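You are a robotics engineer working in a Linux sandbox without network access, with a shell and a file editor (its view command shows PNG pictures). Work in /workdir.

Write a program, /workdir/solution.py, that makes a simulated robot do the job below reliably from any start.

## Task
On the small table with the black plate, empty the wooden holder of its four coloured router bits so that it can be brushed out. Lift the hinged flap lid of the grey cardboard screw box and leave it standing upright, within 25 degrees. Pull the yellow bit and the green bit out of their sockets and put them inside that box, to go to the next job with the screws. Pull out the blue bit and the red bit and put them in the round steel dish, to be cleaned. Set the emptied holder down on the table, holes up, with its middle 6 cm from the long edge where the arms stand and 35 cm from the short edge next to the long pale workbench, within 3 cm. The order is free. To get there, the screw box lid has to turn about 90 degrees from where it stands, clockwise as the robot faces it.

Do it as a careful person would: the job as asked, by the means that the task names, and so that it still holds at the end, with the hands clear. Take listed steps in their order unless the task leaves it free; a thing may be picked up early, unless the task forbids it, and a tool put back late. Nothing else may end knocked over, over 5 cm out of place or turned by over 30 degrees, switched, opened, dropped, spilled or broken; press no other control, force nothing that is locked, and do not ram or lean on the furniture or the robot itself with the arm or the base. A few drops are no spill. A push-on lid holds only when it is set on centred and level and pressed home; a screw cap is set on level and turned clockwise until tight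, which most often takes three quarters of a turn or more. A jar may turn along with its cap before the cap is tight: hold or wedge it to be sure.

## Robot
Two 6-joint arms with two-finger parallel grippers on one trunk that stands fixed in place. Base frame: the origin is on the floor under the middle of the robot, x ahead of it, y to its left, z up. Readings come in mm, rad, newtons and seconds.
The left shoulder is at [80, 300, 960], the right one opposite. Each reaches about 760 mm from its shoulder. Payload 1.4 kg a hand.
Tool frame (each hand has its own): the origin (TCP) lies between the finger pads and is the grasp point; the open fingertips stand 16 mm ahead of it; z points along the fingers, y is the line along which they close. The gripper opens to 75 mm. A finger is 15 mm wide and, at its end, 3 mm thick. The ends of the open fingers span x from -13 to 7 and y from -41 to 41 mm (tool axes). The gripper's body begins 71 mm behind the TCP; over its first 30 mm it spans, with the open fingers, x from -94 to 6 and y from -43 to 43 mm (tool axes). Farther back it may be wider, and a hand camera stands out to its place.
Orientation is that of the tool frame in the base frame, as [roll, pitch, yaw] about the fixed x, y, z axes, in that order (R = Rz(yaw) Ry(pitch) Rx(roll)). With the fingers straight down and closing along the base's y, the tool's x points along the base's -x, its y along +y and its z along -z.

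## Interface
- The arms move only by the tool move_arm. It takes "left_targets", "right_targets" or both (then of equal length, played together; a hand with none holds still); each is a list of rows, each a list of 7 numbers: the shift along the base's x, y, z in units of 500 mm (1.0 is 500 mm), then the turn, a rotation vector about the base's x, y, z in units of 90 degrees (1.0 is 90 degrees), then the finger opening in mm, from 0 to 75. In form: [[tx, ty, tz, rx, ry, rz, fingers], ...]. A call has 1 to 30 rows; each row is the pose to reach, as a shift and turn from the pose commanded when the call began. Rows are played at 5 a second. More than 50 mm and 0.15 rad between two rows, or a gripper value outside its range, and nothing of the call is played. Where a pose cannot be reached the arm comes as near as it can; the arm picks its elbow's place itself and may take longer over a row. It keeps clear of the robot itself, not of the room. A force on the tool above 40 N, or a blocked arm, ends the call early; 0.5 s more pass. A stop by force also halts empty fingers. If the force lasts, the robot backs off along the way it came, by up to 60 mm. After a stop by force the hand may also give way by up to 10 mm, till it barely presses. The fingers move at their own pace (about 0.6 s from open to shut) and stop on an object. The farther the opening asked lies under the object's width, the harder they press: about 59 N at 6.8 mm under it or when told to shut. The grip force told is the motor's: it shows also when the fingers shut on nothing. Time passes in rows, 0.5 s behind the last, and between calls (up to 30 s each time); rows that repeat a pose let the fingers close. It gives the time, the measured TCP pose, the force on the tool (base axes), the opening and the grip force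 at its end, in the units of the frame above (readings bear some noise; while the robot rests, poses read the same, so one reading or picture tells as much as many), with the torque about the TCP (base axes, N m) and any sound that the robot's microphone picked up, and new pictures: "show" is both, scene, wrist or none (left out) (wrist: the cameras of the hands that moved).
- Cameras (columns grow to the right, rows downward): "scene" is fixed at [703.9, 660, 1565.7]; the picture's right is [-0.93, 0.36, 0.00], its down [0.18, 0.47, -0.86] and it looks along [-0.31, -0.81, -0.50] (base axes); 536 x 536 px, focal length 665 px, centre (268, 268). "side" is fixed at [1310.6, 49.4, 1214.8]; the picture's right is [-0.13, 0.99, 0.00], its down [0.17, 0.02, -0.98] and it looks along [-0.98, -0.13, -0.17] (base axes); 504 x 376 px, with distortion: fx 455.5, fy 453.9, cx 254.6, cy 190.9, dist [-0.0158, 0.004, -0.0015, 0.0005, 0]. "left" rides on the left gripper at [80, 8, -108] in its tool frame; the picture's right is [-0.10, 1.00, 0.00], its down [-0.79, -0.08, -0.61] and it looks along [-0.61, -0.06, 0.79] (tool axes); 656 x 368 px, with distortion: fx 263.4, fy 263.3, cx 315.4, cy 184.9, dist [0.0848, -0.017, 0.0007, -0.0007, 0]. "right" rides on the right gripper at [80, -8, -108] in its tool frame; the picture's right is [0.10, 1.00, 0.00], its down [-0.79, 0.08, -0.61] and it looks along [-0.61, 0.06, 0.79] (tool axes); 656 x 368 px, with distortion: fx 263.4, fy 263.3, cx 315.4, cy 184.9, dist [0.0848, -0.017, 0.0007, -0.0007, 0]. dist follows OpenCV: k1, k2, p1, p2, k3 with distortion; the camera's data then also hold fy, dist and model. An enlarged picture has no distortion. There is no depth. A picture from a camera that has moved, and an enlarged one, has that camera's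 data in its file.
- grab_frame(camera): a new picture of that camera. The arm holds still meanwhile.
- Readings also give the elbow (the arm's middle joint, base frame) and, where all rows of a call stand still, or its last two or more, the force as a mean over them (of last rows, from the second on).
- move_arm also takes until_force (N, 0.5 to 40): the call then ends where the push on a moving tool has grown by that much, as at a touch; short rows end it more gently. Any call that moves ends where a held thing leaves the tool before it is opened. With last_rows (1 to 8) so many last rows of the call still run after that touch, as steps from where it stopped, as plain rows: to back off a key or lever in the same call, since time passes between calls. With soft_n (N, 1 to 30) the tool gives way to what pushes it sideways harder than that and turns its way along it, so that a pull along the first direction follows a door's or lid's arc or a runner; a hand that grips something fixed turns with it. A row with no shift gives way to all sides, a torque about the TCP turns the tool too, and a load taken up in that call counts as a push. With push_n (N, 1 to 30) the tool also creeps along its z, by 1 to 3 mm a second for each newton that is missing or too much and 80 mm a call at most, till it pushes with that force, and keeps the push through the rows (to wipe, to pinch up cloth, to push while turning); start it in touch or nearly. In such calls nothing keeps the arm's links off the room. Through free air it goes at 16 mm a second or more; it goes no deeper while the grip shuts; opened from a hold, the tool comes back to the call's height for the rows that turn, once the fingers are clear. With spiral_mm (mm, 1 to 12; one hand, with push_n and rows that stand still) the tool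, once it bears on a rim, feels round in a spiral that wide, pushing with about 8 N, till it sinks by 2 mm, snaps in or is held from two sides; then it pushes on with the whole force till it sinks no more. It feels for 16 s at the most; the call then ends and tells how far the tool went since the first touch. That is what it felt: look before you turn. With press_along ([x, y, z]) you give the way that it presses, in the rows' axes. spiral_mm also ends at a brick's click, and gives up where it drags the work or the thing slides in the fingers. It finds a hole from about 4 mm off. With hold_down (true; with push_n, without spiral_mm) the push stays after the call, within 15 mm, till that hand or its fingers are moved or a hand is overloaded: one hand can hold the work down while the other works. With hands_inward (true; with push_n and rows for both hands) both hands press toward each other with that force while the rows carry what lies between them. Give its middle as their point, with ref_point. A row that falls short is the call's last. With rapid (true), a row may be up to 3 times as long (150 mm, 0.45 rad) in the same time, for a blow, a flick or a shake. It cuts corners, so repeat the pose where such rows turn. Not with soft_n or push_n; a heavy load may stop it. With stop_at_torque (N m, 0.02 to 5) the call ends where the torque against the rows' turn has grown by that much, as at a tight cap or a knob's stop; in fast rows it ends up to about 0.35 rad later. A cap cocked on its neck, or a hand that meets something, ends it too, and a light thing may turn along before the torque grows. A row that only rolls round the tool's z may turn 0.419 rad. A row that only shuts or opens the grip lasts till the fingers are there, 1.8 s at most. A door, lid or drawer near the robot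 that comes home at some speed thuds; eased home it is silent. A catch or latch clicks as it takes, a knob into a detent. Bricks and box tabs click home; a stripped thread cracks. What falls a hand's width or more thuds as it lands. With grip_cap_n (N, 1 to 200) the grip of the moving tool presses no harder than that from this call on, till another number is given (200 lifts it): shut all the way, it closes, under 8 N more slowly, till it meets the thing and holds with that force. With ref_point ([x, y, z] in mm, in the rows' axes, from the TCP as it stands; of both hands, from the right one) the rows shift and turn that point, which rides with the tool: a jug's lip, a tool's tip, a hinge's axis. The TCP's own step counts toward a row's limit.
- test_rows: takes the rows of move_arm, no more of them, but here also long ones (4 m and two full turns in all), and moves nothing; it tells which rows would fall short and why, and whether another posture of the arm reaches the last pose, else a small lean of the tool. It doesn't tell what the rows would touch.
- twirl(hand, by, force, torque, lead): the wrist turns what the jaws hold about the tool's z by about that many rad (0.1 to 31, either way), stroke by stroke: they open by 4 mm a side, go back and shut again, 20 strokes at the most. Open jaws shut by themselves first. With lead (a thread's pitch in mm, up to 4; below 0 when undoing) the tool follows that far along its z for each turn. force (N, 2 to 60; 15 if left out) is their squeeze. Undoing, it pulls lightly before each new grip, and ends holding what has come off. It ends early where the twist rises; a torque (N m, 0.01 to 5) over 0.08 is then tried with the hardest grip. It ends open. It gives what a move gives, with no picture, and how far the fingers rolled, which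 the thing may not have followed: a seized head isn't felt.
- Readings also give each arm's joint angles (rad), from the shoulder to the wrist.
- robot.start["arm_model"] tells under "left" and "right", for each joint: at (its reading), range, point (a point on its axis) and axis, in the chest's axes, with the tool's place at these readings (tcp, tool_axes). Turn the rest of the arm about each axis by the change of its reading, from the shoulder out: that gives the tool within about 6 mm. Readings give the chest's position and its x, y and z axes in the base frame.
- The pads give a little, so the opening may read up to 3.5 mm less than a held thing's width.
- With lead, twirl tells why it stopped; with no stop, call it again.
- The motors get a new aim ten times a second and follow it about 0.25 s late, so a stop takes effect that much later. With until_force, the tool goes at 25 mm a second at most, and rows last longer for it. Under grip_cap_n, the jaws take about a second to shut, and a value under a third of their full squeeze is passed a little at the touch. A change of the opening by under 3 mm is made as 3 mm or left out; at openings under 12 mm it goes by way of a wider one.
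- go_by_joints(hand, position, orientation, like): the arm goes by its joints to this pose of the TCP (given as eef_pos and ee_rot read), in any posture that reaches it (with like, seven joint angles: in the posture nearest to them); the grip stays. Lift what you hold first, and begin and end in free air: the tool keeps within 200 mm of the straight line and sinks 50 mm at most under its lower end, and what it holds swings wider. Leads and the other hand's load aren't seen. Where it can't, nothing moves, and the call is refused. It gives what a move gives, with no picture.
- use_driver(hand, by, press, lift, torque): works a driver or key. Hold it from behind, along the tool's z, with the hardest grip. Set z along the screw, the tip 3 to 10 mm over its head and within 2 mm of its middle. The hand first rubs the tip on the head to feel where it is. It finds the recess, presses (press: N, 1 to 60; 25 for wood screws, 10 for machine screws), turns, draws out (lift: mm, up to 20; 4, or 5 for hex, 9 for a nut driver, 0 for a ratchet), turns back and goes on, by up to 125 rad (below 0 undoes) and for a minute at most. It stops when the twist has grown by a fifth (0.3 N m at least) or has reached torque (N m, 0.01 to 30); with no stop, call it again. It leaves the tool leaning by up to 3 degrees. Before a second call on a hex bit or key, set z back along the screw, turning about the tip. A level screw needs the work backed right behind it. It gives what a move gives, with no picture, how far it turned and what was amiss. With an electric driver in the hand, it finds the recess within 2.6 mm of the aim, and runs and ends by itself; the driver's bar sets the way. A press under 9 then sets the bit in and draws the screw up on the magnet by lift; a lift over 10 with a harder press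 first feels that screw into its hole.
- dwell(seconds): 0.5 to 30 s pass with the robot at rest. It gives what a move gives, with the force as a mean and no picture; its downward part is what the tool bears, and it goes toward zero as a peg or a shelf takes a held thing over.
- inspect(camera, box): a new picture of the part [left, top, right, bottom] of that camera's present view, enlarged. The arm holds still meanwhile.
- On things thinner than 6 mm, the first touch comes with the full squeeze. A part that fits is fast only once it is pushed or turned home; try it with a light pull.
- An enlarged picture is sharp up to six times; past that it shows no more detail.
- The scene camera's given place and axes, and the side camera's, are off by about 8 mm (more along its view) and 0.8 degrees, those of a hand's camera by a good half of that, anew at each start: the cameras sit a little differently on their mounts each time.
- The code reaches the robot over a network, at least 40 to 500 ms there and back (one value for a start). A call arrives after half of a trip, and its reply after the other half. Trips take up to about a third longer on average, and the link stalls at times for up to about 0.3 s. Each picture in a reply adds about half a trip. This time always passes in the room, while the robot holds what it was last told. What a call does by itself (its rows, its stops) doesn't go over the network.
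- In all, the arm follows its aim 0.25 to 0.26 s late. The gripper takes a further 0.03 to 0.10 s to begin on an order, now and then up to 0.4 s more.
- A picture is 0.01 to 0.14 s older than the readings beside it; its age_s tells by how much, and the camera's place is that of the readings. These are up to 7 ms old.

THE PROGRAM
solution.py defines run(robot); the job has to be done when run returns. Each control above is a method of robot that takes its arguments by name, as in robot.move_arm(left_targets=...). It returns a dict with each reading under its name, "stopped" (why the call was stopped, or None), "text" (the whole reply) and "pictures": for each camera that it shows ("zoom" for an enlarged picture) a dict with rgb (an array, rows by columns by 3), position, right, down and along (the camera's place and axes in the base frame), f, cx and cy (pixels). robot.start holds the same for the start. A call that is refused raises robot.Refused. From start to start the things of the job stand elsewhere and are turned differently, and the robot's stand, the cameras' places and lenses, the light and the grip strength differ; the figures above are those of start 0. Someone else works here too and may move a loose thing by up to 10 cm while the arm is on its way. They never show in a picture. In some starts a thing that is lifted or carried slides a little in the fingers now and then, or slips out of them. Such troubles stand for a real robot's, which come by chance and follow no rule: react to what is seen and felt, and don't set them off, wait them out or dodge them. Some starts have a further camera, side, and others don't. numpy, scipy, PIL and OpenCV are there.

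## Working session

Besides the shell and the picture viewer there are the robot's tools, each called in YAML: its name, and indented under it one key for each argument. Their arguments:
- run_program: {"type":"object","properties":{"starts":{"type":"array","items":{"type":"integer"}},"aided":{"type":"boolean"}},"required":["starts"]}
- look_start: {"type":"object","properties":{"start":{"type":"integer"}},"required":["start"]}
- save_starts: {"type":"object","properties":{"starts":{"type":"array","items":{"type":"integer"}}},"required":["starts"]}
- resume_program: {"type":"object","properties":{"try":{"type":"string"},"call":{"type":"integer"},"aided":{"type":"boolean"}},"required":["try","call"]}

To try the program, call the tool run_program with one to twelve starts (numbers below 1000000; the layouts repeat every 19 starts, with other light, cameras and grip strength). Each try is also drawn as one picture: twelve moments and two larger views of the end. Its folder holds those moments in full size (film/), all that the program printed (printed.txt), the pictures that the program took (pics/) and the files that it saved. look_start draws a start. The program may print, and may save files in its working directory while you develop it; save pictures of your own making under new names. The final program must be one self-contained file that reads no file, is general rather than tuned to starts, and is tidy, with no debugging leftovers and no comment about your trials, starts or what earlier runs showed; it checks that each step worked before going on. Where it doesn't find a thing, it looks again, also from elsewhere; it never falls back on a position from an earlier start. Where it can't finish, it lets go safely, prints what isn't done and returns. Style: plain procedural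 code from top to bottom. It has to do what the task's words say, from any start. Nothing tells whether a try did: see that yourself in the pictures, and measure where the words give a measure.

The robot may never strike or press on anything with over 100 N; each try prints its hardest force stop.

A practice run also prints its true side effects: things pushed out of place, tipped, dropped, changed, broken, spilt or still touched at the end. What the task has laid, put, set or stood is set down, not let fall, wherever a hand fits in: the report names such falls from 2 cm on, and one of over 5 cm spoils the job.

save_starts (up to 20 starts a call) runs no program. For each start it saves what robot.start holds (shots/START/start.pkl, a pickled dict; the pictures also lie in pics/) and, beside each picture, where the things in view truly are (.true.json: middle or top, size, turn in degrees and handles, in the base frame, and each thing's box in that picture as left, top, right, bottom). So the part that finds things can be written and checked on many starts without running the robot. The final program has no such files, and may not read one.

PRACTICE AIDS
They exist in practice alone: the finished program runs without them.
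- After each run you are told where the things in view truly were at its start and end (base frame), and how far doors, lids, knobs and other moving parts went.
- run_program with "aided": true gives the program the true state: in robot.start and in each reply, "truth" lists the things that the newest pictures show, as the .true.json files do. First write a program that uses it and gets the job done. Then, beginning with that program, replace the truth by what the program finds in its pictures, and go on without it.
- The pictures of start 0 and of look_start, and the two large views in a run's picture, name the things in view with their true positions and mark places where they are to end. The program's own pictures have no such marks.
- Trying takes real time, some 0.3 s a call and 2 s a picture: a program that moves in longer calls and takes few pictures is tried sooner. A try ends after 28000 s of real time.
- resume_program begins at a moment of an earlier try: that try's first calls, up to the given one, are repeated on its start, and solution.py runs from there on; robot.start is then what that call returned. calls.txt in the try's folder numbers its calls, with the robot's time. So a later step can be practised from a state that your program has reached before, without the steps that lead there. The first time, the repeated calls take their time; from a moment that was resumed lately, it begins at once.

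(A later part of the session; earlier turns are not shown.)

run_program:
  starts: [101,102,103,104,105,106]
  aided: false

```text
start 101: the program ran to its end; ended at 201 s after 122 calls; force stops 0; side effects: none; picture: runs/021_start101/film.png
truly, at the start (base frame, mm): screw box lid middle [642.0, -175.0, 945.0], turned to -0.0 degrees (shut 0.0, open 150.0); cove router bit middle [489.0, -121.0, 914.0], turned -50.0 degrees; screw box middle [633.0, -175.0, 912.0], turned -90.0 degrees; flush trim router bit middle [489.0, -153.0, 922.0], turned -30.0 degrees; dovetail router bit middle [489.0, -89.0, 915.0], turned -70.0 degrees; steel parts dish middle [565.0, 87.0, 901.0], turned 106.0 degrees; straight router bit middle [489.0, -57.0, 918.0], turned -90.0 degrees; router bit holder middle [489.0, -105.0, 895.0], turned -90.0 degrees; router table front edge top [400.0, 100.0, 880.0], turned -90.0 degrees; front left corner plate screw middle [488.0, 245.0, 873.0], slid to -0.0 (shut 0.0, open 8.0); thick pine board middle [540.0, -560.0, 897.0], turned -87.0 degrees; front right middle plate screw middle [487.0, 53.0, 873.0], slid to -0.0 (shut 0.0, open 8.0); pencil middle [635.0, -600.0, 884.0], turned -86.0 degrees; cream driver bit middle [707.0, 233.0, 909.0], turned to -0.0 degrees (shut 0.0, open 360.0); grey rag middle [767.0, -517.0, 908.0], its own corners [[732.0, -454.0, 885.0], [831.0, -526.0, 887.0], [672.0, -630.0, 915.0], [804.0, -493.0, 944.0]], 20% lying open
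truly, at the end (base frame, mm): screw box lid middle [693.0, -175.0, 993.0], turned to 92.1 degrees (shut 0.0, open 150.0); cove router bit middle [624.0, -186.0, 907.0], turned 31.0 degrees; screw box middle [633.0, -175.0, 912.0], turned -90.0 degrees; flush trim router bit middle [629.0, -163.0, 900.0], turned 64.0 degrees; dovetail router bit middle [593.0, 104.0, 892.0], turned -144.0 degrees; steel parts dish middle [565.0, 87.0, 901.0], turned 106.0 degrees; straight router bit middle [568.0, 83.0, 892.0], turned 175.0 degrees; router bit holder middle [418.0, 100.0, 895.0], turned -90.0 degrees; router table front edge top [400.0, 100.0, 880.0], turned -90.0 degrees; front left corner plate screw middle [488.0, 245.0, 873.0], slid to -0.0 (shut 0.0, open 8.0); front right corner plate screw middle [487.0, -43.0, 873.0], slid to -0.0 (shut 0.0, open 8.0); thick pine board middle [540.0, -560.0, 897.0], turned -87.0 degrees; front right middle plate screw middle [487.0, 53.0, 873.0], slid to -0.0 (shut 0.0, open 8.0); right side plate screw middle [600.0, -43.0, 873.0], slid to -0.0 (shut 0.0, open 8.0); pencil middle [635.0, -600.0, 884.0], turned -86.0 degrees
truly, parts that move: screw box lid turns from 0 (shut) to 150 (open) degrees: -0 at the start, -0 to 92.1 on the way, 92.1 at the end; front left corner plate screw slides from 0 (shut) to 8 (open) mm: -0 at the start, -0 to -0 on the way, -0 at the end; front right middle plate screw slides from 0 (shut) to 8 (open) mm: -0 at the start, -0 to -0 on the way, -0 at the end; cream driver bit turns from 0 (shut) to 360 (open) degrees: -0 at the start, -0 to -0 on the way, -0 at the end; front left middle plate screw slides from 0 (shut) to 8 (open) mm: -0 at the start, -0 to -0 on the way, -0 at the end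; right side plate screw slides from 0 (shut) to 8 (open) mm: -0 at the start, -0 to -0 on the way, -0 at the end; back right corner plate screw slides from 0 (shut) to 8 (open) mm: -0 at the start, -0 to -0 on the way, -0 at the end; back right middle plate screw slides from 0 (shut) to 8 (open) mm: -0 at the start, -0 to -0 on the way, -0 at the end
all done

start 102: the program ran to its end; ended at 205 s after 124 calls; force stops 0; side effects: none; picture: runs/021_start102/film.png
truly, at the start (base frame, mm): screw box lid middle [603.0, -135.0, 945.0], turned to -0.0 degrees (shut 0.0, open 150.0); cove router bit middle [489.0, -121.0, 914.0], turned -50.0 degrees; screw box middle [605.0, -143.0, 912.0], turned 15.0 degrees; flush trim router bit middle [489.0, -153.0, 922.0], turned -30.0 degrees; dovetail router bit middle [489.0, -89.0, 915.0], turned -70.0 degrees; steel parts dish middle [603.0, 74.0, 901.0], turned 81.0 degrees; straight router bit middle [489.0, -57.0, 918.0], turned -90.0 degrees; router bit holder middle [489.0, -105.0, 895.0], turned -90.0 degrees; router table front edge top [400.0, 100.0, 880.0], turned -90.0 degrees; thick pine board middle [540.0, -560.0, 897.0], turned -87.0 degrees; pencil middle [635.0, -600.0, 884.0], turned -86.0 degrees; cream driver bit middle [707.0, 233.0, 909.0], turned to -0.0 degrees (shut 0.0, open 360.0); grey rag middle [767.0, -517.0, 908.0], its own corners [[732.0, -454.0, 885.0], [831.0, -526.0, 887.0], [672.0, -630.0, 915.0], [804.0, -493.0, 944.0]], 20% lying open
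truly, at the end (base frame, mm): screw box lid middle [589.0, -84.0, 993.0], turned to 93.0 degrees (shut 0.0, open 150.0); cove router bit middle [610.0, -141.0, 905.0], turned 3.0 degrees; screw box middle [605.0, -143.0, 912.0], turned 15.0 degrees; flush trim router bit middle [632.0, -143.0, 901.0], turned -154.0 degrees; dovetail router bit middle [636.0, 88.0, 892.0], turned 20.0 degrees; steel parts dish middle [603.0, 74.0, 901.0], turned 81.0 degrees; straight router bit middle [618.0, 75.0, 892.0], turned 7.0 degrees; router bit holder middle [419.0, 101.0, 895.0], turned -70.0 degrees; router table front edge top [400.0, 100.0, 880.0], turned -90.0 degrees; front right corner plate screw middle [487.0, -43.0, 873.0], slid to -0.0 (shut 0.0, open 8.0); thick pine board middle [540.0, -560.0, 897.0], turned -87.0 degrees; front right middle plate screw middle [487.0, 53.0, 873.0], slid to -0.0 (shut 0.0, open 8.0); right side plate screw middle [600.0, -43.0, 873.0], slid to -0.0 (shut 0.0, open 8.0); pencil middle [635.0, -600.0, 884.0], turned -86.0 degrees
truly, parts that move: screw box lid turns from 0 (shut) to 150 (open) degrees: -0 at the start, -0 to 93 on the way, 93 at the end; cream driver bit turns from 0 (shut) to 360 (open) degrees: -0 at the start, -0 to -0 on the way, -0 at the end; front right middle plate screw slides from 0 (shut) to 8 (open) mm: -0 at the start, -0 to -0 on the way, -0 at the end; right side plate screw slides from 0 (shut) to 8 (open) mm: -0 at the start, -0 to -0 on the way, -0 at the end; back right corner plate screw slides from 0 (shut) to 8 (open) mm: -0 at the start, -0 to -0 on the way, -0 at the end; cream driver trigger slides from 0 (shut) to 8 (open) mm: -0 at the start, -0 to -0 on the way, -0 at the end;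 cream driver direction switch slides from -4 (shut) to 4 (open) mm: -4 at the start, -4 to -4 on the way, -4 at the end; back right middle plate screw slides from 0 (shut) to 8 (open) mm: -0 at the start, -0 to -0 on the way, -0 at the end
all done

start 103: the program ran to its end; ended at 225 s after 138 calls; force stops 0; side effects: none; picture: runs/021_start103/film.png
truly, at the start (base frame, mm): screw box lid middle [745.0, -195.0, 945.0], turned to -0.0 degrees (shut 0.0, open 150.0); cove router bit middle [489.0, -121.0, 914.0], turned -50.0 degrees; screw box middle [739.0, -189.0, 912.0], turned -135.0 degrees; flush trim router bit middle [489.0, -153.0, 922.0], turned -30.0 degrees; dovetail router bit middle [489.0, -89.0, 915.0], turned -70.0 degrees; steel parts dish middle [639.0, 76.0, 901.0], turned -163.0 degrees; straight router bit middle [489.0, -57.0, 918.0], turned -90.0 degrees; router bit holder middle [489.0, -105.0, 895.0], turned -90.0 degrees; router table front edge top [400.0, 100.0, 880.0], turned -90.0 degrees; front left corner plate screw middle [488.0, 245.0, 873.0], slid to -0.0 (shut 0.0, open 8.0); thick pine board middle [540.0, -560.0, 897.0], turned -87.0 degrees; front right middle plate screw middle [487.0, 53.0, 873.0], slid to -0.0 (shut 0.0, open 8.0); pencil middle [635.0, -600.0, 884.0], turned -86.0 degrees; cream driver bit middle [707.0, 233.0, 909.0], turned to -0.0 degrees (shut 0.0, open 360.0); grey rag middle [767.0, -517.0, 908.0], its own corners [[732.0, -454.0, 885.0], [831.0, -526.0, 887.0], [672.0, -630.0, 915.0], [804.0, -493.0, 944.0]], 20% lying open
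truly, at the end (base frame, mm): screw box lid middle [781.0, -231.0, 993.0], turned to 91.3 degrees (shut 0.0, open 150.0); cove router bit middle [740.0, -190.0, 912.0], turned 15.0 degrees; screw box middle [739.0, -189.0, 912.0], turned -135.0 degrees; flush trim router bit middle [734.0, -189.0, 900.0], turned -96.0 degrees; dovetail router bit middle [652.0, 75.0, 892.0], turned 177.0 degrees; steel parts dish middle [641.0, 76.0, 901.0], turned -163.0 degrees; straight router bit middle [673.0, 70.0, 891.0], turned -18.0 degrees; router bit holder middle [418.0, 96.0, 895.0], turned -110.0 degrees; router table front edge top [400.0, 100.0, 880.0], turned -90.0 degrees; front right corner plate screw middle [487.0, -43.0, 873.0], slid to -0.0 (shut 0.0, open 8.0); thick pine board middle [540.0, -560.0, 897.0], turned -87.0 degrees; front right middle plate screw middle [487.0, 53.0, 873.0], slid to -0.0 (shut 0.0, open 8.0); left side plate screw middle [599.0, 245.0, 873.0], slid to -0.0 (shut 0.0, open 8.0); pencil middle [635.0, -600.0, 884.0], turned -86.0 degrees
truly, parts that move: screw box lid turns from 0 (shut) to 150 (open) degrees: -0 at the start, -0 to 91.3 on the way, 91.3 at the end; front left corner plate screw slides from 0 (shut) to 8 (open) mm: -0 at the start, -0 to -0 on the way, -0 at the end; front right middle plate screw slides from 0 (shut) to 8 (open) mm: -0 at the start, -0 to -0 on the way, -0 at the end; cream driver bit turns from 0 (shut) to 360 (open) degrees: -0 at the start, -0 to -0 on the way, -0 at the end; front left middle plate screw slides from 0 (shut) to 8 (open) mm: -0 at the start, -0 to -0 on the way, -0 at the end; right side plate screw slides from 0 (shut) to 8 (open) mm: -0 at the start, -0 to -0 on the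 way, -0 at the end; cream driver direction switch slides from -4 (shut) to 4 (open) mm: -4 at the start, -4 to -4 on the way, -4 at the end; cream driver trigger slides from 0 (shut) to 8 (open) mm: -0 at the start, -0 to -0 on the way, -0 at the end
all done

start 104: the program ran to its end; ended at 211 s after 140 calls; force stops 0; side effects: none; picture: runs/021_start104/film.png
truly, at the start (base frame, mm): screw box lid middle [749.0, -279.0, 945.0], turned to -0.0 degrees (shut 0.0, open 150.0); cove router bit middle [539.0, -221.0, 914.0], turned -50.0 degrees; screw box middle [741.0, -276.0, 912.0], turned -112.0 degrees; flush trim router bit middle [539.0, -253.0, 922.0], turned -30.0 degrees; dovetail router bit middle [539.0, -189.0, 915.0], turned -70.0 degrees; steel parts dish middle [615.0, -37.0, 901.0], turned -12.0 degrees; straight router bit middle [539.0, -157.0, 918.0], turned -90.0 degrees; router bit holder middle [539.0, -205.0, 895.0], turned -90.0 degrees; router table front edge top [450.0, 0.0, 880.0], turned -90.0 degrees
truly, at the end (base frame, mm): screw box lid middle [796.0, -298.0, 993.0], turned to 91.0 degrees (shut 0.0, open 150.0); cove router bit middle [750.0, -280.0, 911.0], turned -68.0 degrees; screw box middle [741.0, -276.0, 912.0], turned -112.0 degrees; flush trim router bit middle [746.0, -266.0, 901.0], turned 29.0 degrees; dovetail router bit middle [632.0, -33.0, 892.0], turned 58.0 degrees; steel parts dish middle [615.0, -37.0, 901.0], turned -12.0 degrees; straight router bit middle [630.0, -12.0, 892.0], turned -121.0 degrees; router bit holder middle [469.0, 1.0, 895.0], turned -85.0 degrees; router table front edge top [450.0, 0.0, 880.0], turned -90.0 degrees; vice screw bar middle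 [-70.0, 601.0, 906.0], turned to -0.0 degrees (shut 0.0, open 200.0)
truly, parts that move: screw box lid turns from 0 (shut) to 150 (open) degrees: -0 at the start, -0 to 91 on the way, 91 at the end; front left middle plate screw slides from 0 (shut) to 8 (open) mm: -0 at the start, -0 to -0 on the way, -0 at the end; right side plate screw slides from 0 (shut) to 8 (open) mm: -0 at the start, -0 to -0 on the way, -0 at the end; vice screw bar turns from 0 (shut) to 200 (open) degrees: -0 at the start, -0 to -0 on the way, -0 at the end; cream driver bit turns from 0 (shut) to 360 (open) degrees: -0 at the start, -0 to -0 on the way, -0 at the end; cream driver trigger slides from 0 (shut) to 8 (open) mm: -0 at the start, -0 to -0 on the way, -0 at the end; cream driver direction switch slides from -4 (shut) to 4 (open) mm: -4 at the start, -4 to -4 on the way, -4 at the end; back left middle plate screw slides from 0 (shut) to 8 (open) mm: -0 at the start, -0 to -0 on the way, -0 at the end
all done

start 105: the program ran to its end; ended at 232 s after 127 calls; force stops 0; side effects: none; picture: runs/021_start105/film.png
truly, at the start (base frame, mm): screw box lid middle [688.0, -252.0, 945.0], turned to -0.0 degrees (shut 0.0, open 150.0); cove router bit middle [489.0, -221.0, 914.0], turned -50.0 degrees; screw box middle [683.0, -245.0, 912.0], turned -145.0 degrees; flush trim router bit middle [489.0, -253.0, 922.0], turned -30.0 degrees; dovetail router bit middle [489.0, -189.0, 915.0], turned -70.0 degrees; steel parts dish middle [650.0, -21.0, 901.0], turned 84.0 degrees; straight router bit middle [489.0, -157.0, 918.0], turned -90.0 degrees; router bit holder middle [489.0, -205.0, 895.0], turned -90.0 degrees; router table front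 edge top [400.0, 0.0, 880.0], turned -90.0 degrees; front right middle plate screw middle [487.0, -47.0, 873.0], slid to -0.0 (shut 0.0, open 8.0); front left middle plate screw middle [488.0, 49.0, 873.0], slid to -0.0 (shut 0.0, open 8.0); thick pine board middle [540.0, -660.0, 897.0], turned -87.0 degrees; cream driver bit middle [707.0, 133.0, 909.0], turned to -0.0 degrees (shut 0.0, open 360.0)
truly, at the end (base frame, mm): screw box lid middle [716.0, -293.0, 993.0], turned to 89.8 degrees (shut 0.0, open 150.0); cove router bit middle [694.0, -247.0, 912.0], turned -62.0 degrees; screw box middle [683.0, -245.0, 912.0], turned -145.0 degrees; flush trim router bit middle [696.0, -235.0, 900.0], turned 24.0 degrees; dovetail router bit middle [668.0, -3.0, 892.0], turned 54.0 degrees; steel parts dish middle [651.0, -19.0, 901.0], turned 84.0 degrees; straight router bit middle [655.0, -22.0, 892.0], turned 53.0 degrees; router bit holder middle [420.0, 1.0, 895.0], turned -70.0 degrees; router table front edge top [400.0, 0.0, 880.0], turned -90.0 degrees; front left middle plate screw middle [488.0, 49.0, 873.0], slid to -0.0 (shut 0.0, open 8.0)
truly, parts that move: screw box lid turns from 0 (shut) to 150 (open) degrees: -0 at the start, -0 to 89.8 on the way, 89.8 at the end; front right middle plate screw slides from 0 (shut) to 8 (open) mm: -0 at the start, -0 to -0 on the way, -0 at the end; front left middle plate screw slides from 0 (shut) to 8 (open) mm: -0 at the start, -0 to -0 on the way, -0 at the end; cream driver bit turns from 0 (shut) to 360 (open) degrees: -0 at the start, -0 to -0 on the way, -0 at the end; right side plate screw slides from 0 (shut) to 8 (open) mm: -0 at the start, -0 to -0 on the way, -0 at the end; back right corner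 plate screw slides from 0 (shut) to 8 (open) mm: -0 at the start, -0 to -0 on the way, -0 at the end; cream driver trigger slides from 0 (shut) to 8 (open) mm: -0 at the start, -0 to -0 on the way, -0 at the end; cream driver direction switch slides from -4 (shut) to 4 (open) mm: -4 at the start, -4 to -4 on the way, -4 at the end
all done

start 106: the program ran to its end; ended at 257 s after 127 calls; force stops 0; side effects: none; picture: runs/021_start106/film.png
truly, at the start (base frame, mm): screw box lid middle [616.0, -129.0, 945.0], turned to -0.0 degrees (shut 0.0, open 150.0); cove router bit middle [489.0, -121.0, 914.0], turned -50.0 degrees; screw box middle [617.0, -137.0, 912.0], turned 5.0 degrees; flush trim router bit middle [489.0, -153.0, 922.0], turned -30.0 degrees; dovetail router bit middle [489.0, -89.0, 915.0], turned -70.0 degrees; steel parts dish middle [636.0, 59.0, 901.0], turned -48.0 degrees; straight router bit middle [489.0, -57.0, 918.0], turned -90.0 degrees; router bit holder middle [489.0, -105.0, 895.0], turned -90.0 degrees; router table front edge top [400.0, 100.0, 880.0], turned -90.0 degrees; front left corner plate screw middle [488.0, 245.0, 873.0], slid to -0.0 (shut 0.0, open 8.0); thick pine board middle [540.0, -560.0, 897.0], turned -87.0 degrees; front right middle plate screw middle [487.0, 53.0, 873.0], slid to -0.0 (shut 0.0, open 8.0); pencil middle [635.0, -600.0, 884.0], turned -86.0 degrees; cream driver bit middle [707.0, 233.0, 909.0], turned to -0.0 degrees (shut 0.0, open 360.0); grey rag middle [767.0, -517.0, 908.0], its own corners [[732.0, -454.0, 885.0], [831.0, -526.0, 887.0], [672.0, -630.0, 915.0], [804.0, -493.0, 944.0]], 20% lying open
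truly, at the end (base frame, mm): screw box lid middle [612.0, -78.0, 993.0], turned to 90.8 degrees (shut 0.0, open 150.0); cove router bit middle [620.0, -143.0, 906.0], turned -87.0 degrees; screw box middle [617.0, -137.0, 912.0], turned 5.0 degrees; flush trim router bit middle [643.0, -144.0, 900.0], turned -166.0 degrees; dovetail router bit middle [636.0, 76.0, 892.0], turned -65.0 degrees; steel parts dish middle [636.0, 59.0, 901.0], turned -47.0 degrees; straight router bit middle [667.0, 46.0, 892.0], turned -21.0 degrees; router bit holder middle [419.0, 99.0, 895.0], turned -110.0 degrees; router table front edge top [400.0, 100.0, 880.0], turned -90.0 degrees; front right corner plate screw middle [487.0, -43.0, 873.0], slid to -0.0 (shut 0.0, open 8.0); thick pine board middle [540.0, -560.0, 897.0], turned -87.0 degrees; front right middle plate screw middle [487.0, 53.0, 873.0], slid to -0.0 (shut 0.0, open 8.0); right side plate screw middle [600.0, -43.0, 873.0], slid to -0.0 (shut 0.0, open 8.0); pencil middle [635.0, -600.0, 884.0], turned -86.0 degrees
truly, parts that move: screw box lid turns from 0 (shut) to 150 (open) degrees: -0 at the start, -0 to 90.8 on the way, 90.8 at the end; front left corner plate screw slides from 0 (shut) to 8 (open) mm: -0 at the start, -0 to -0 on the way, -0 at the end; front right middle plate screw slides from 0 (shut) to 8 (open) mm: -0 at the start, -0 to -0 on the way, -0 at the end; cream driver bit turns from 0 (shut) to 360 (open) degrees: -0 at the start, -0 to -0 on the way, -0 at the end; right side plate screw slides from 0 (shut) to 8 (open) mm: -0 at the start, -0 to -0 on the way, -0 at the end; back right corner plate screw slides from 0 (shut) to 8 (open) mm: -0 at the start, -0 to -0 on the way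, -0 at the end; cream driver trigger slides from 0 (shut) to 8 (open) mm: -0 at the start, -0 to -0 on the way, -0 at the end; front left middle plate screw slides from 0 (shut) to 8 (open) mm: -0 at the start, -0 to -0 on the way, -0 at the end
all done
```

run_program:
  starts: [107,108,109,110,111,112,113]
  aided: false

```text
start 107: the program ran to its end; ended at 251 s after 136 calls; force stops 0; side effects: none; picture: runs/022_start107/film.png
truly, at the start (base frame, mm): screw box lid middle [652.0, -190.0, 945.0], turned to -0.0 degrees (shut 0.0, open 150.0); cove router bit middle [489.0, -121.0, 914.0], turned -50.0 degrees; screw box middle [645.0, -195.0, 912.0], turned -57.0 degrees; flush trim router bit middle [489.0, -153.0, 922.0], turned -30.0 degrees; dovetail router bit middle [489.0, -89.0, 915.0], turned -70.0 degrees; steel parts dish middle [629.0, 37.0, 901.0], turned -41.0 degrees; straight router bit middle [489.0, -57.0, 918.0], turned -90.0 degrees; router bit holder middle [489.0, -105.0, 895.0], turned -90.0 degrees; router table front edge top [400.0, 100.0, 880.0], turned -90.0 degrees; front left middle plate screw middle [488.0, 149.0, 873.0], slid to -0.0 (shut 0.0, open 8.0); thick pine board middle [540.0, -560.0, 897.0], turned -87.0 degrees; front right middle plate screw middle [487.0, 53.0, 873.0], slid to -0.0 (shut 0.0, open 8.0); pencil middle [635.0, -600.0, 884.0], turned -86.0 degrees; cream driver bit middle [707.0, 233.0, 909.0], turned to -0.0 degrees (shut 0.0, open 360.0)
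truly, at the end (base frame, mm): screw box lid middle [695.0, -163.0, 993.0], turned to 91.3 degrees (shut 0.0, open 150.0); cove router bit middle [640.0, -184.0, 905.0], turned -165.0 degrees; screw box middle [645.0, -195.0, 912.0], turned -57.0 degrees; flush trim router bit middle [650.0, -212.0, 901.0], turned 147.0 degrees; dovetail router bit middle [639.0, 69.0, 898.0], turned 96.0 degrees; steel parts dish middle [629.0, 37.0, 901.0], turned -41.0 degrees; straight router bit middle [617.0, 45.0, 892.0], turned 177.0 degrees; router bit holder middle [419.0, 99.0, 895.0], turned -110.0 degrees; router table front edge top [400.0, 100.0, 880.0], turned -90.0 degrees; front left middle plate screw middle [488.0, 149.0, 873.0], slid to -0.0 (shut 0.0, open 8.0); front right corner plate screw middle [487.0, -43.0, 873.0], slid to -0.0 (shut 0.0, open 8.0); thick pine board middle [540.0, -560.0, 897.0], turned -87.0 degrees; front right middle plate screw middle [487.0, 53.0, 873.0], slid to -0.0 (shut 0.0, open 8.0); pencil middle [635.0, -600.0, 884.0], turned -86.0 degrees
truly, parts that move: screw box lid turns from 0 (shut) to 150 (open) degrees: -0 at the start, -0 to 91.3 on the way, 91.3 at the end; front left middle plate screw slides from 0 (shut) to 8 (open) mm: -0 at the start, -0 to -0 on the way, -0 at the end; front right middle plate screw slides from 0 (shut) to 8 (open) mm: -0 at the start, -0 to -0 on the way, -0 at the end; cream driver bit turns from 0 (shut) to 360 (open) degrees: -0 at the start, -0 to -0 on the way, -0 at the end; back right corner plate screw slides from 0 (shut) to 8 (open) mm: -0 at the start, -0 to -0 on the way, -0 at the end; right side plate screw slides from 0 (shut) to 8 (open) mm: -0 at the start, -0 to -0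 on the way, -0 at the end; back left corner plate screw slides from 0 (shut) to 8 (open) mm: 3 at the start, 3 to 3 on the way, 3 at the end; cream driver trigger slides from 0 (shut) to 8 (open) mm: -0 at the start, -0 to -0 on the way, -0 at the end
all done

start 108: the program ran to its end; ended at 240 s after 135 calls; force stops 0; side effects: none; picture: runs/022_start108/film.png
truly, at the start (base frame, mm): screw box lid middle [615.0, -199.0, 945.0], turned to -0.0 degrees (shut 0.0, open 150.0); cove router bit middle [489.0, -121.0, 914.0], turned -50.0 degrees; screw box middle [614.0, -191.0, 912.0], turned -174.0 degrees; flush trim router bit middle [489.0, -153.0, 922.0], turned -30.0 degrees; dovetail router bit middle [489.0, -89.0, 915.0], turned -70.0 degrees; steel parts dish middle [570.0, 125.0, 901.0], turned -165.0 degrees; straight router bit middle [489.0, -57.0, 918.0], turned -90.0 degrees; router bit holder middle [489.0, -105.0, 895.0], turned -90.0 degrees; router table front edge top [400.0, 100.0, 880.0], turned -90.0 degrees; front left corner plate screw middle [488.0, 245.0, 873.0], slid to -0.0 (shut 0.0, open 8.0); thick pine board middle [540.0, -560.0, 897.0], turned -87.0 degrees; front right middle plate screw middle [487.0, 53.0, 873.0], slid to -0.0 (shut 0.0, open 8.0); pencil middle [635.0, -600.0, 884.0], turned -86.0 degrees; cream driver bit middle [707.0, 233.0, 909.0], turned to -0.0 degrees (shut 0.0, open 360.0); back left corner plate screw middle [711.0, 244.0, 876.0], slid to 3.0 (shut 0.0, open 8.0); grey rag middle [767.0, -517.0, 908.0], its own corners [[732.0, -454.0, 885.0], [831.0, -526.0, 887.0], [672.0, -630.0, 915.0], [804.0, -493.0, 944.0]], 20% lying open
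truly, at the end (base frame, mm): screw box lid middle [621.0, -251.0, 993.0], turned to 92.2 degrees (shut 0.0, open 150.0); cove router bit middle [611.0, -184.0, 904.0], turned -24.0 degrees; screw box middle [614.0, -191.0, 912.0], turned -174.0 degrees; flush trim router bit middle [630.0, -178.0, 901.0], turned 1.0 degrees; dovetail router bit middle [550.0, 149.0, 892.0], turned 101.0 degrees; steel parts dish middle [570.0, 125.0, 901.0], turned -165.0 degrees; straight router bit middle [572.0, 128.0, 892.0], turned -59.0 degrees; router bit holder middle [419.0, 100.0, 895.0], turned -90.0 degrees; router table front edge top [400.0, 100.0, 880.0], turned -90.0 degrees; front left middle plate screw middle [488.0, 149.0, 873.0], slid to -0.0 (shut 0.0, open 8.0); front right corner plate screw middle [487.0, -43.0, 873.0], slid to -0.0 (shut 0.0, open 8.0); thick pine board middle [540.0, -560.0, 897.0], turned -87.0 degrees; front right middle plate screw middle [487.0, 53.0, 873.0], slid to -0.0 (shut 0.0, open 8.0); right side plate screw middle [600.0, -43.0, 873.0], slid to -0.0 (shut 0.0, open 8.0); pencil middle [635.0, -600.0, 884.0], turned -86.0 degrees
truly, parts that move: screw box lid turns from 0 (shut) to 150 (open) degrees: -0 at the start, -0 to 92.2 on the way, 92.2 at the end; front left corner plate screw slides from 0 (shut) to 8 (open) mm: -0 at the start, -0 to -0 on the way, -0 at the end; front right middle plate screw slides from 0 (shut) to 8 (open) mm: -0 at the start, -0 to -0 on the way, -0 at the end; cream driver bit turns from 0 (shut) to 360 (open) degrees: -0 at the start, -0 to -0 on the way, -0 at the end; back left corner plate screw slides from 0 (shut) to 8 (open) mm: 3 at the start, 3 to 3 on the way, 3 at the end;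 front left middle plate screw slides from 0 (shut) to 8 (open) mm: -0 at the start, -0 to -0 on the way, -0 at the end; left side plate screw slides from 0 (shut) to 8 (open) mm: -0 at the start, -0 to -0 on the way, -0 at the end; right side plate screw slides from 0 (shut) to 8 (open) mm: -0 at the start, -0 to -0 on the way, -0 at the end
all done

start 109: the program ran to its end; ended at 240 s after 158 calls; force stops 0; side effects: none; picture: runs/022_start109/film.png
truly, at the start (base frame, mm): screw box lid middle [653.0, -146.0, 945.0], turned to -0.0 degrees (shut 0.0, open 150.0); cove router bit middle [489.0, -121.0, 914.0], turned -50.0 degrees; screw box middle [653.0, -137.0, 912.0], turned 179.0 degrees; flush trim router bit middle [489.0, -153.0, 922.0], turned -30.0 degrees; dovetail router bit middle [489.0, -89.0, 915.0], turned -70.0 degrees; steel parts dish middle [560.0, 135.0, 901.0], turned 41.0 degrees; straight router bit middle [489.0, -57.0, 918.0], turned -90.0 degrees; router bit holder middle [489.0, -105.0, 895.0], turned -90.0 degrees; router table front edge top [400.0, 100.0, 880.0], turned -90.0 degrees; thick pine board middle [540.0, -560.0, 897.0], turned -87.0 degrees; front right middle plate screw middle [487.0, 53.0, 873.0], slid to -0.0 (shut 0.0, open 8.0); pencil middle [635.0, -600.0, 884.0], turned -86.0 degrees; cream driver bit middle [707.0, 233.0, 909.0], turned to -0.0 degrees (shut 0.0, open 360.0); back right corner plate screw middle [712.0, -43.0, 873.0], slid to -0.0 (shut 0.0, open 8.0); grey rag middle [767.0, -517.0, 908.0], its own corners [[732.0, -454.0, 885.0], [831.0, -526.0, 887.0], [672.0, -630.0, 915.0], [804.0, -493.0, 944.0]], 20% lying open
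truly, at the end (base frame, mm): screw box lid middle [652.0, -195.0, 993.0], turned to 88.4 degrees (shut 0.0, open 150.0); cove router bit middle [656.0, -146.0, 904.0], turned -85.0 degrees; screw box middle [654.0, -138.0, 912.0], turned 178.0 degrees; flush trim router bit middle [651.0, -116.0, 902.0], turned -57.0 degrees; dovetail router bit middle [569.0, 160.0, 892.0], turned 30.0 degrees; steel parts dish middle [560.0, 136.0, 901.0], turned 41.0 degrees; straight router bit middle [572.0, 105.0, 892.0], turned -54.0 degrees; router bit holder middle [421.0, 105.0, 895.0], turned -105.0 degrees; router table front edge top [400.0, 100.0, 880.0], turned -90.0 degrees; front right corner plate screw middle [487.0, -43.0, 873.0], slid to 0.0 (shut 0.0, open 8.0); thick pine board middle [540.0, -560.0, 897.0], turned -87.0 degrees; front right middle plate screw middle [487.0, 53.0, 873.0], slid to 0.0 (shut 0.0, open 8.0); right side plate screw middle [600.0, -43.0, 873.0], slid to -0.0 (shut 0.0, open 8.0); pencil middle [635.0, -600.0, 884.0], turned -86.0 degrees
truly, parts that move: screw box lid turns from 0 (shut) to 150 (open) degrees: -0 at the start, -0 to 88.4 on the way, 88.4 at the end; front right middle plate screw slides from 0 (shut) to 8 (open) mm: -0 at the start, -0 to -0 on the way, 0 at the end; cream driver bit turns from 0 (shut) to 360 (open) degrees: -0 at the start, -0 to -0 on the way, -0 at the end; back right corner plate screw slides from 0 (shut) to 8 (open) mm: -0 at the start, -0 to -0 on the way, -0 at the end; front left corner plate screw slides from 0 (shut) to 8 (open) mm: -0 at the start, -0 to -0 on the way, -0 at the end; front left middle plate screw slides from 0 (shut) to 8 (open) mm: -0 at the start, -0 to -0 on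 the way, -0 at the end; left side plate screw slides from 0 (shut) to 8 (open) mm: -0 at the start, -0 to -0 on the way, -0 at the end; right side plate screw slides from 0 (shut) to 8 (open) mm: -0 at the start, -0 to -0 on the way, -0 at the end
the holder to its place: the right hand has lost its hold
all done

start 110: the program ran to its end; ended at 289 s after 139 calls; force stops 0; side effects: none; picture: runs/022_start110/film.png
truly, at the start (base frame, mm): screw box lid middle [676.0, -180.0, 945.0], turned to -0.0 degrees (shut 0.0, open 150.0); cove router bit middle [489.0, -121.0, 914.0], turned -50.0 degrees; screw box middle [683.0, -185.0, 912.0], turned 52.0 degrees; flush trim router bit middle [489.0, -153.0, 922.0], turned -30.0 degrees; dovetail router bit middle [489.0, -89.0, 915.0], turned -70.0 degrees; steel parts dish middle [604.0, 24.0, 901.0], turned 88.0 degrees; straight router bit middle [489.0, -57.0, 918.0], turned -90.0 degrees; router bit holder middle [489.0, -105.0, 895.0], turned -90.0 degrees; router table front edge top [400.0, 100.0, 880.0], turned -90.0 degrees; thick pine board middle [540.0, -560.0, 897.0], turned -87.0 degrees; front right middle plate screw middle [487.0, 53.0, 873.0], slid to -0.0 (shut 0.0, open 8.0); pencil middle [635.0, -600.0, 884.0], turned -86.0 degrees; cream driver bit middle [707.0, 233.0, 909.0], turned to -0.0 degrees (shut 0.0, open 360.0); grey rag middle [767.0, -517.0, 908.0], its own corners [[732.0, -454.0, 885.0], [831.0, -526.0, 887.0], [672.0, -630.0, 915.0], [804.0, -493.0, 944.0]], 20% lying open
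truly, at the end (base frame, mm): screw box lid middle [635.0, -147.0, 993.0], turned to 93.0 degrees (shut 0.0, open 150.0); cove router bit middle [686.0, -187.0, 913.0], turned 178.0 degrees; screw box middle [683.0, -185.0, 912.0], turned 52.0 degrees; flush trim router bit middle [688.0, -189.0, 901.0], turned -170.0 degrees; dovetail router bit middle [637.0, 38.0, 892.0], turned -156.0 degrees; steel parts dish middle [604.0, 24.0, 901.0], turned 88.0 degrees; straight router bit middle [584.0, 43.0, 892.0], turned -33.0 degrees; router bit holder middle [419.0, 100.0, 895.0], turned -105.0 degrees; router table front edge top [400.0, 100.0, 880.0], turned -90.0 degrees; front right corner plate screw middle [487.0, -43.0, 873.0], slid to -0.0 (shut 0.0, open 8.0); thick pine board middle [540.0, -560.0, 897.0], turned -87.0 degrees; front right middle plate screw middle [487.0, 53.0, 873.0], slid to -0.0 (shut 0.0, open 8.0); pencil middle [635.0, -600.0, 884.0], turned -86.0 degrees
truly, parts that move: screw box lid turns from 0 (shut) to 150 (open) degrees: -0 at the start, -0 to 93 on the way, 93 at the end; front right middle plate screw slides from 0 (shut) to 8 (open) mm: -0 at the start, -0 to -0 on the way, -0 at the end; cream driver bit turns from 0 (shut) to 360 (open) degrees: -0 at the start, -0 to -0 on the way, -0 at the end; back right corner plate screw slides from 0 (shut) to 8 (open) mm: -0 at the start, -0 to -0 on the way, -0 at the end; right side plate screw slides from 0 (shut) to 8 (open) mm: -0 at the start, -0 to -0 on the way, -0 at the end; cream driver trigger slides from 0 (shut) to 8 (open) mm: -0 at the start, -0 to -0 on the way, -0 at the end; cream driver direction switch slides from -4 (shut) to 4 (open) mm: -4 at the start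, -4 to -4 on the way, -4 at the end; back left middle plate screw slides from 0 (shut) to 8 (open) mm: -0 at the start, -0 to -0 on the way, -0 at the end
all done

start 111: the program ran to its end; ended at 260 s after 146 calls; force stops 0; side effects: none; picture: runs/022_start111/film.png
truly, at the start (base frame, mm): screw box lid middle [667.0, -196.0, 945.0], turned to -0.0 degrees (shut 0.0, open 150.0); cove router bit middle [489.0, -121.0, 914.0], turned -50.0 degrees; screw box middle [662.0, -189.0, 912.0], turned -142.0 degrees; flush trim router bit middle [489.0, -153.0, 922.0], turned -30.0 degrees; dovetail router bit middle [489.0, -89.0, 915.0], turned -70.0 degrees; steel parts dish middle [594.0, 126.0, 901.0], turned 174.0 degrees; straight router bit middle [489.0, -57.0, 918.0], turned -90.0 degrees; router bit holder middle [489.0, -105.0, 895.0], turned -90.0 degrees; router table front edge top [400.0, 100.0, 880.0], turned -90.0 degrees; front left corner plate screw middle [488.0, 245.0, 873.0], slid to -0.0 (shut 0.0, open 8.0); thick pine board middle [540.0, -560.0, 897.0], turned -87.0 degrees; front right middle plate screw middle [487.0, 53.0, 873.0], slid to -0.0 (shut 0.0, open 8.0); pencil middle [635.0, -600.0, 884.0], turned -86.0 degrees; cream driver bit middle [707.0, 233.0, 909.0], turned to -0.0 degrees (shut 0.0, open 360.0); grey rag middle [767.0, -517.0, 908.0], its own corners [[732.0, -454.0, 885.0], [831.0, -526.0, 887.0], [672.0, -630.0, 915.0], [804.0, -493.0, 944.0]], 20% lying open
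truly, at the end (base frame, mm): screw box lid middle [699.0, -235.0, 993.0], turned to 90.6 degrees (shut 0.0, open 150.0); cove router bit middle [675.0, -191.0, 912.0], turned -46.0 degrees; screw box middle [662.0, -189.0, 912.0], turned -142.0 degrees; flush trim router bit middle [675.0, -182.0, 900.0], turned 23.0 degrees; dovetail router bit middle [598.0, 135.0, 892.0], turned -38.0 degrees; steel parts dish middle [595.0, 126.0, 901.0], turned 174.0 degrees; straight router bit middle [627.0, 122.0, 892.0], turned -4.0 degrees; router bit holder middle [419.0, 98.0, 895.0], turned -100.0 degrees; router table front edge top [400.0, 100.0, 880.0], turned -90.0 degrees; front left corner plate screw middle [488.0, 245.0, 873.0], slid to -0.0 (shut 0.0, open 8.0); front left middle plate screw middle [488.0, 149.0, 873.0], slid to -0.0 (shut 0.0, open 8.0); front right corner plate screw middle [487.0, -43.0, 873.0], slid to -0.0 (shut 0.0, open 8.0); thick pine board middle [540.0, -560.0, 897.0], turned -87.0 degrees; front right middle plate screw middle [487.0, 53.0, 873.0], slid to -0.0 (shut 0.0, open 8.0); right side plate screw middle [600.0, -43.0, 873.0], slid to -0.0 (shut 0.0, open 8.0); pencil middle [635.0, -600.0, 884.0], turned -86.0 degrees
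truly, parts that move: screw box lid turns from 0 (shut) to 150 (open) degrees: -0 at the start, -0 to 90.6 on the way, 90.6 at the end; front left corner plate screw slides from 0 (shut) to 8 (open) mm: -0 at the start, -0 to -0 on the way, -0 at the end; front right middle plate screw slides from 0 (shut) to 8 (open) mm: -0 at the start, -0 to -0 on the way, -0 at the end; cream driver bit turns from 0 (shut) to 360 (open) degrees: -0 at the start, -0 to -0 on the way, -0 at the end; front left middle plate screw slides from 0 (shut) to 8 (open) mm: -0 at the start, -0 to -0 on the way, -0 at the end; left side plate screw slides from 0 (shut) to 8 (open) mm: -0 at the start, -0 to -0 on the way, -0 at the end; right side plate screw slides from 0 (shut) to 8 (open) mm: -0 at the start, -0 to -0 on the way, -0 at the end; back right corner plate screw slides from 0 (shut) to 8 (open) mm: -0 at the start, -0 to -0 on the way, -0 at the end
all done

start 112: the program ran to its end; ended at 217 s after 137 calls; force stops 0; side effects: none; picture: runs/022_start112/film.png
truly, at the start (base frame, mm): screw box lid middle [611.0, -204.0, 945.0], turned to -0.0 degrees (shut 0.0, open 150.0); cove router bit middle [489.0, -121.0, 914.0], turned -50.0 degrees; screw box middle [603.0, -207.0, 912.0], turned -72.0 degrees; flush trim router bit middle [489.0, -153.0, 922.0], turned -30.0 degrees; dovetail router bit middle [489.0, -89.0, 915.0], turned -70.0 degrees; steel parts dish middle [670.0, 1.0, 901.0], turned -7.0 degrees; straight router bit middle [489.0, -57.0, 918.0], turned -90.0 degrees; router bit holder middle [489.0, -105.0, 895.0], turned -90.0 degrees; router table front edge top [400.0, 100.0, 880.0], turned -90.0 degrees; thick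 pine board middle [540.0, -560.0, 897.0], turned -87.0 degrees; front right middle plate screw middle [487.0, 53.0, 873.0], slid to -0.0 (shut 0.0, open 8.0); cream driver bit middle [707.0, 233.0, 909.0], turned to -0.0 degrees (shut 0.0, open 360.0); grey rag middle [767.0, -517.0, 908.0], its own corners [[732.0, -454.0, 885.0], [831.0, -526.0, 887.0], [672.0, -630.0, 915.0], [804.0, -493.0, 944.0]], 20% lying open
truly, at the end (base frame, mm): screw box lid middle [660.0, -188.0, 993.0], turned to 91.2 degrees (shut 0.0, open 150.0); cove router bit middle [609.0, -201.0, 912.0], turned 153.0 degrees; screw box middle [603.0, -207.0, 912.0], turned -72.0 degrees; flush trim router bit middle [602.0, -197.0, 900.0], turned 75.0 degrees; dovetail router bit middle [678.0, 7.0, 892.0], turned -64.0 degrees; steel parts dish middle [670.0, 1.0, 901.0], turned -7.0 degrees; straight router bit middle [697.0, -15.0, 892.0], turned -33.0 degrees; router bit holder middle [419.0, 100.0, 895.0], turned -110.0 degrees; router table front edge top [400.0, 100.0, 880.0], turned -90.0 degrees; front right corner plate screw middle [487.0, -43.0, 873.0], slid to -0.0 (shut 0.0, open 8.0); thick pine board middle [540.0, -560.0, 897.0], turned -87.0 degrees; front right middle plate screw middle [487.0, 53.0, 873.0], slid to -0.0 (shut 0.0, open 8.0)
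truly, parts that move: screw box lid turns from 0 (shut) to 150 (open) degrees: -0 at the start, -0 to 91.2 on the way, 91.2 at the end; front right middle plate screw slides from 0 (shut) to 8 (open) mm: -0 at the start, -0 to -0 on the way, -0 at the end; cream driver bit turns from 0 (shut) to 360 (open) degrees: -0 at the start, -0 to -0 on the way, -0 at the end; back left middle plate screw slides from 0 (shut) to 8 (open) mm: -0 at the start, -0 to -0 on the way, -0 at the end; right side plate screw slides from 0 (shut) to 8 (open) mm: -0 at the start, -0 to -0 on the way, -0 at the end; front left middle plate screw slides from 0 (shut) to 8 (open) mm: -0 at the start, -0 to -0 on the way, -0 at the end; cream driver trigger slides from 0 (shut) to 8 (open) mm: -0 at the start, -0 to -0 on the way, -0 at the end; cream driver direction switch slides from -4 (shut) to 4 (open) mm: -4 at the start, -4 to -4 on the way, -4 at the end
all done

start 113: the program ran to its end; ended at 289 s after 135 calls; force stops 0; side effects: none; picture: runs/022_start113/film.png
truly, at the start (base frame, mm): screw box lid middle [689.0, -140.0, 945.0], turned to -0.0 degrees (shut 0.0, open 150.0); cove router bit middle [489.0, -121.0, 914.0], turned -50.0 degrees; screw box middle [681.0, -136.0, 912.0], turned -116.0 degrees; flush trim router bit middle [489.0, -153.0, 922.0], turned -30.0 degrees; dovetail router bit middle [489.0, -89.0, 915.0], turned -70.0 degrees; steel parts dish middle [665.0, 65.0, 901.0], turned 81.0 degrees; straight router bit middle [489.0, -57.0, 918.0], turned -90.0 degrees; router bit holder middle [489.0, -105.0, 895.0], turned -90.0 degrees; router table front edge top [400.0, 100.0, 880.0], turned -90.0 degrees; front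 left corner plate screw middle [488.0, 245.0, 873.0], slid to -0.0 (shut 0.0, open 8.0); thick pine board middle [540.0, -560.0, 897.0], turned -87.0 degrees; front right middle plate screw middle [487.0, 53.0, 873.0], slid to -0.0 (shut 0.0, open 8.0); pencil middle [635.0, -600.0, 884.0], turned -86.0 degrees; cream driver bit middle [707.0, 233.0, 909.0], turned to -0.0 degrees (shut 0.0, open 360.0); grey rag middle [767.0, -517.0, 908.0], its own corners [[732.0, -454.0, 885.0], [831.0, -526.0, 887.0], [672.0, -630.0, 915.0], [804.0, -493.0, 944.0]], 20% lying open
truly, at the end (base frame, mm): screw box lid middle [734.0, -162.0, 993.0], turned to 90.5 degrees (shut 0.0, open 150.0); cove router bit middle [687.0, -129.0, 912.0], turned -66.0 degrees; screw box middle [681.0, -136.0, 912.0], turned -116.0 degrees; flush trim router bit middle [685.0, -127.0, 900.0], turned 36.0 degrees; dovetail router bit middle [661.0, 98.0, 892.0], turned 101.0 degrees; steel parts dish middle [665.0, 65.0, 901.0], turned 81.0 degrees; straight router bit middle [694.0, 52.0, 892.0], turned -25.0 degrees; router bit holder middle [420.0, 98.0, 895.0], turned -110.0 degrees; router table front edge top [400.0, 100.0, 880.0], turned -90.0 degrees; front right corner plate screw middle [487.0, -43.0, 873.0], slid to -0.0 (shut 0.0, open 8.0); thick pine board middle [540.0, -560.0, 897.0], turned -87.0 degrees; front right middle plate screw middle [487.0, 53.0, 873.0], slid to -0.0 (shut 0.0, open 8.0); right side plate screw middle [600.0, -43.0, 873.0], slid to -0.0 (shut 0.0, open 8.0); pencil middle [635.0, -600.0, 884.0], turned -86.0 degrees
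truly, parts that move: screw box lid turns from 0 (shut) to 150 (open) degrees: -0 at the start, -0 to 90.5 on the way, 90.5 at the end; front left corner plate screw slides from 0 (shut) to 8 (open) mm: -0 at the start, -0 to -0 on the way, -0 at the end; front right middle plate screw slides from 0 (shut) to 8 (open) mm: -0 at the start, -0 to -0 on the way, -0 at the end; cream driver bit turns from 0 (shut) to 360 (open) degrees: -0 at the start, -0 to -0 on the way, -0 at the end; front left middle plate screw slides from 0 (shut) to 8 (open) mm: -0 at the start, -0 to -0 on the way, -0 at the end; right side plate screw slides from 0 (shut) to 8 (open) mm: -0 at the start, -0 to -0 on the way, -0 at the end; back right corner plate screw slides from 0 (shut) to 8 (open) mm: -0 at the start, -0 to -0 on the way, -0 at the end; back left corner plate screw slides from 0 (shut) to 8 (open) mm: 3 at the start, 3 to 3 on the way, 3 at the end
all done
```

View /workdir/runs/022_start109/film.png

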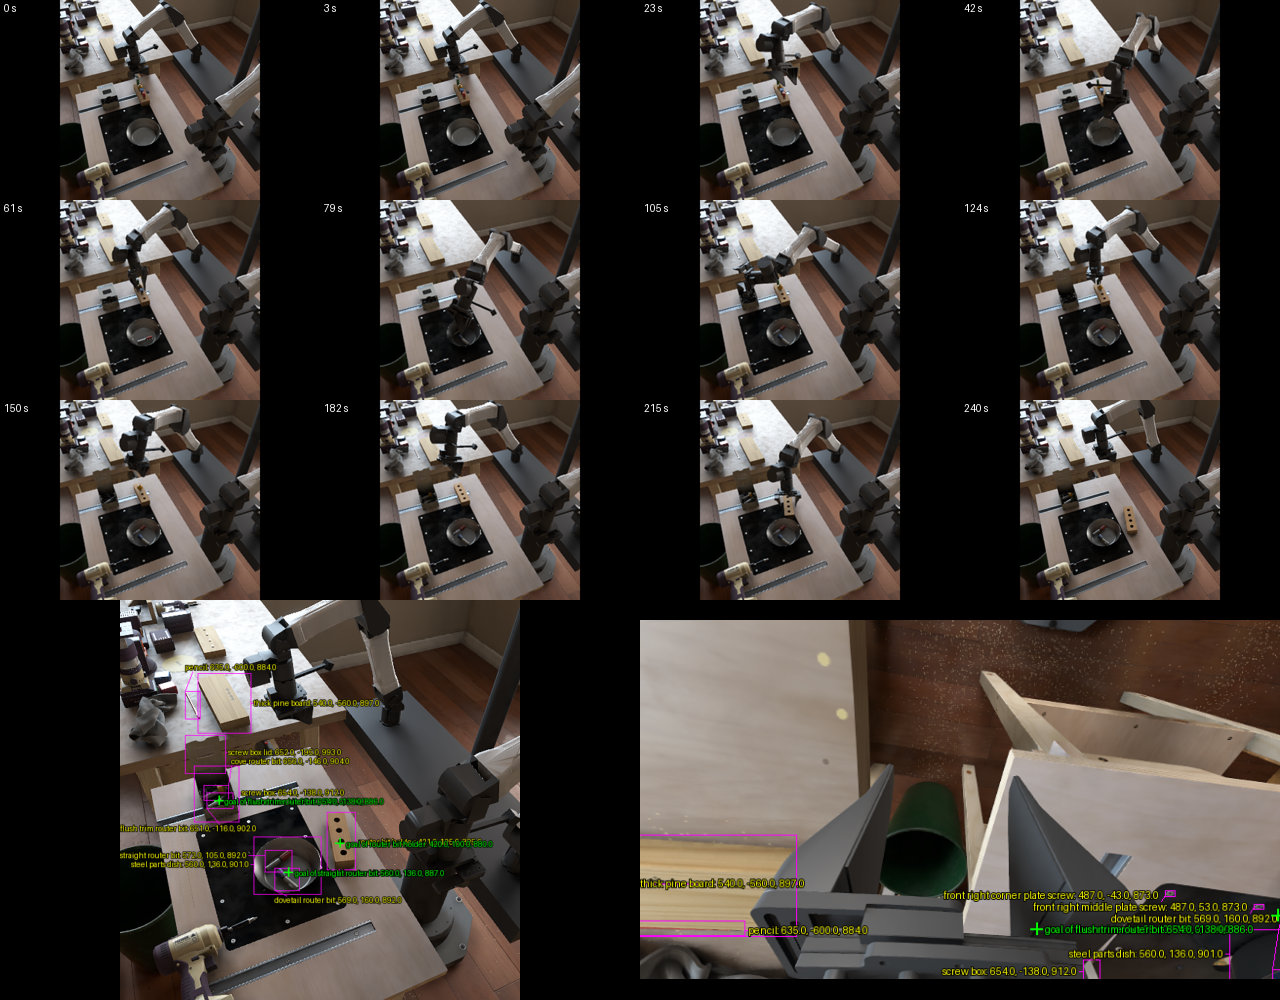

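```bash
cd /workdir && ls runs/022_start109 runs/022_start109/film | tr '\n' ' '; echo; sed -n 118,140p runs/022_start109/calls.txt | cut -c1-110; cat runs/02[12]_start*/printed.txt | sort | uniq -c
```

```text
runs/022_start109: calls.txt film film.png pics printed.txt solution.py  runs/022_start109/film: 00_0s.png 01_3s.png 02_23s.png 03_42s.png 04_61s.png 05_79s.png 06_105s.png 07_124s.png 08_150s.png 09_182s.png 10_215s.png 11_240s.png 
118 184.9 s move_arm
119 185.0 s grab_frame
120 186.7 s move_arm
121 187.7 s move_arm
122 187.7 s grab_frame
123 190.2 s move_arm
124 190.9 s move_arm
125 192.3 s move_arm
126 194.1 s move_arm
127 194.1 s grab_frame
128 196.5 s move_arm
129 199.1 s dwell
130 201.9 s move_arm
131 201.9 s grab_frame
132 204.1 s move_arm
133 204.2 s grab_frame
134 206.2 s move_arm
135 206.3 s grab_frame
136 209.7 s move_arm
137 209.7 s grab_frame
138 211.6 s move_arm
139 212.6 s move_arm
140 212.6 s grab_frame
     13 all done
      1 the holder to its place: the right hand has lost its hold
```

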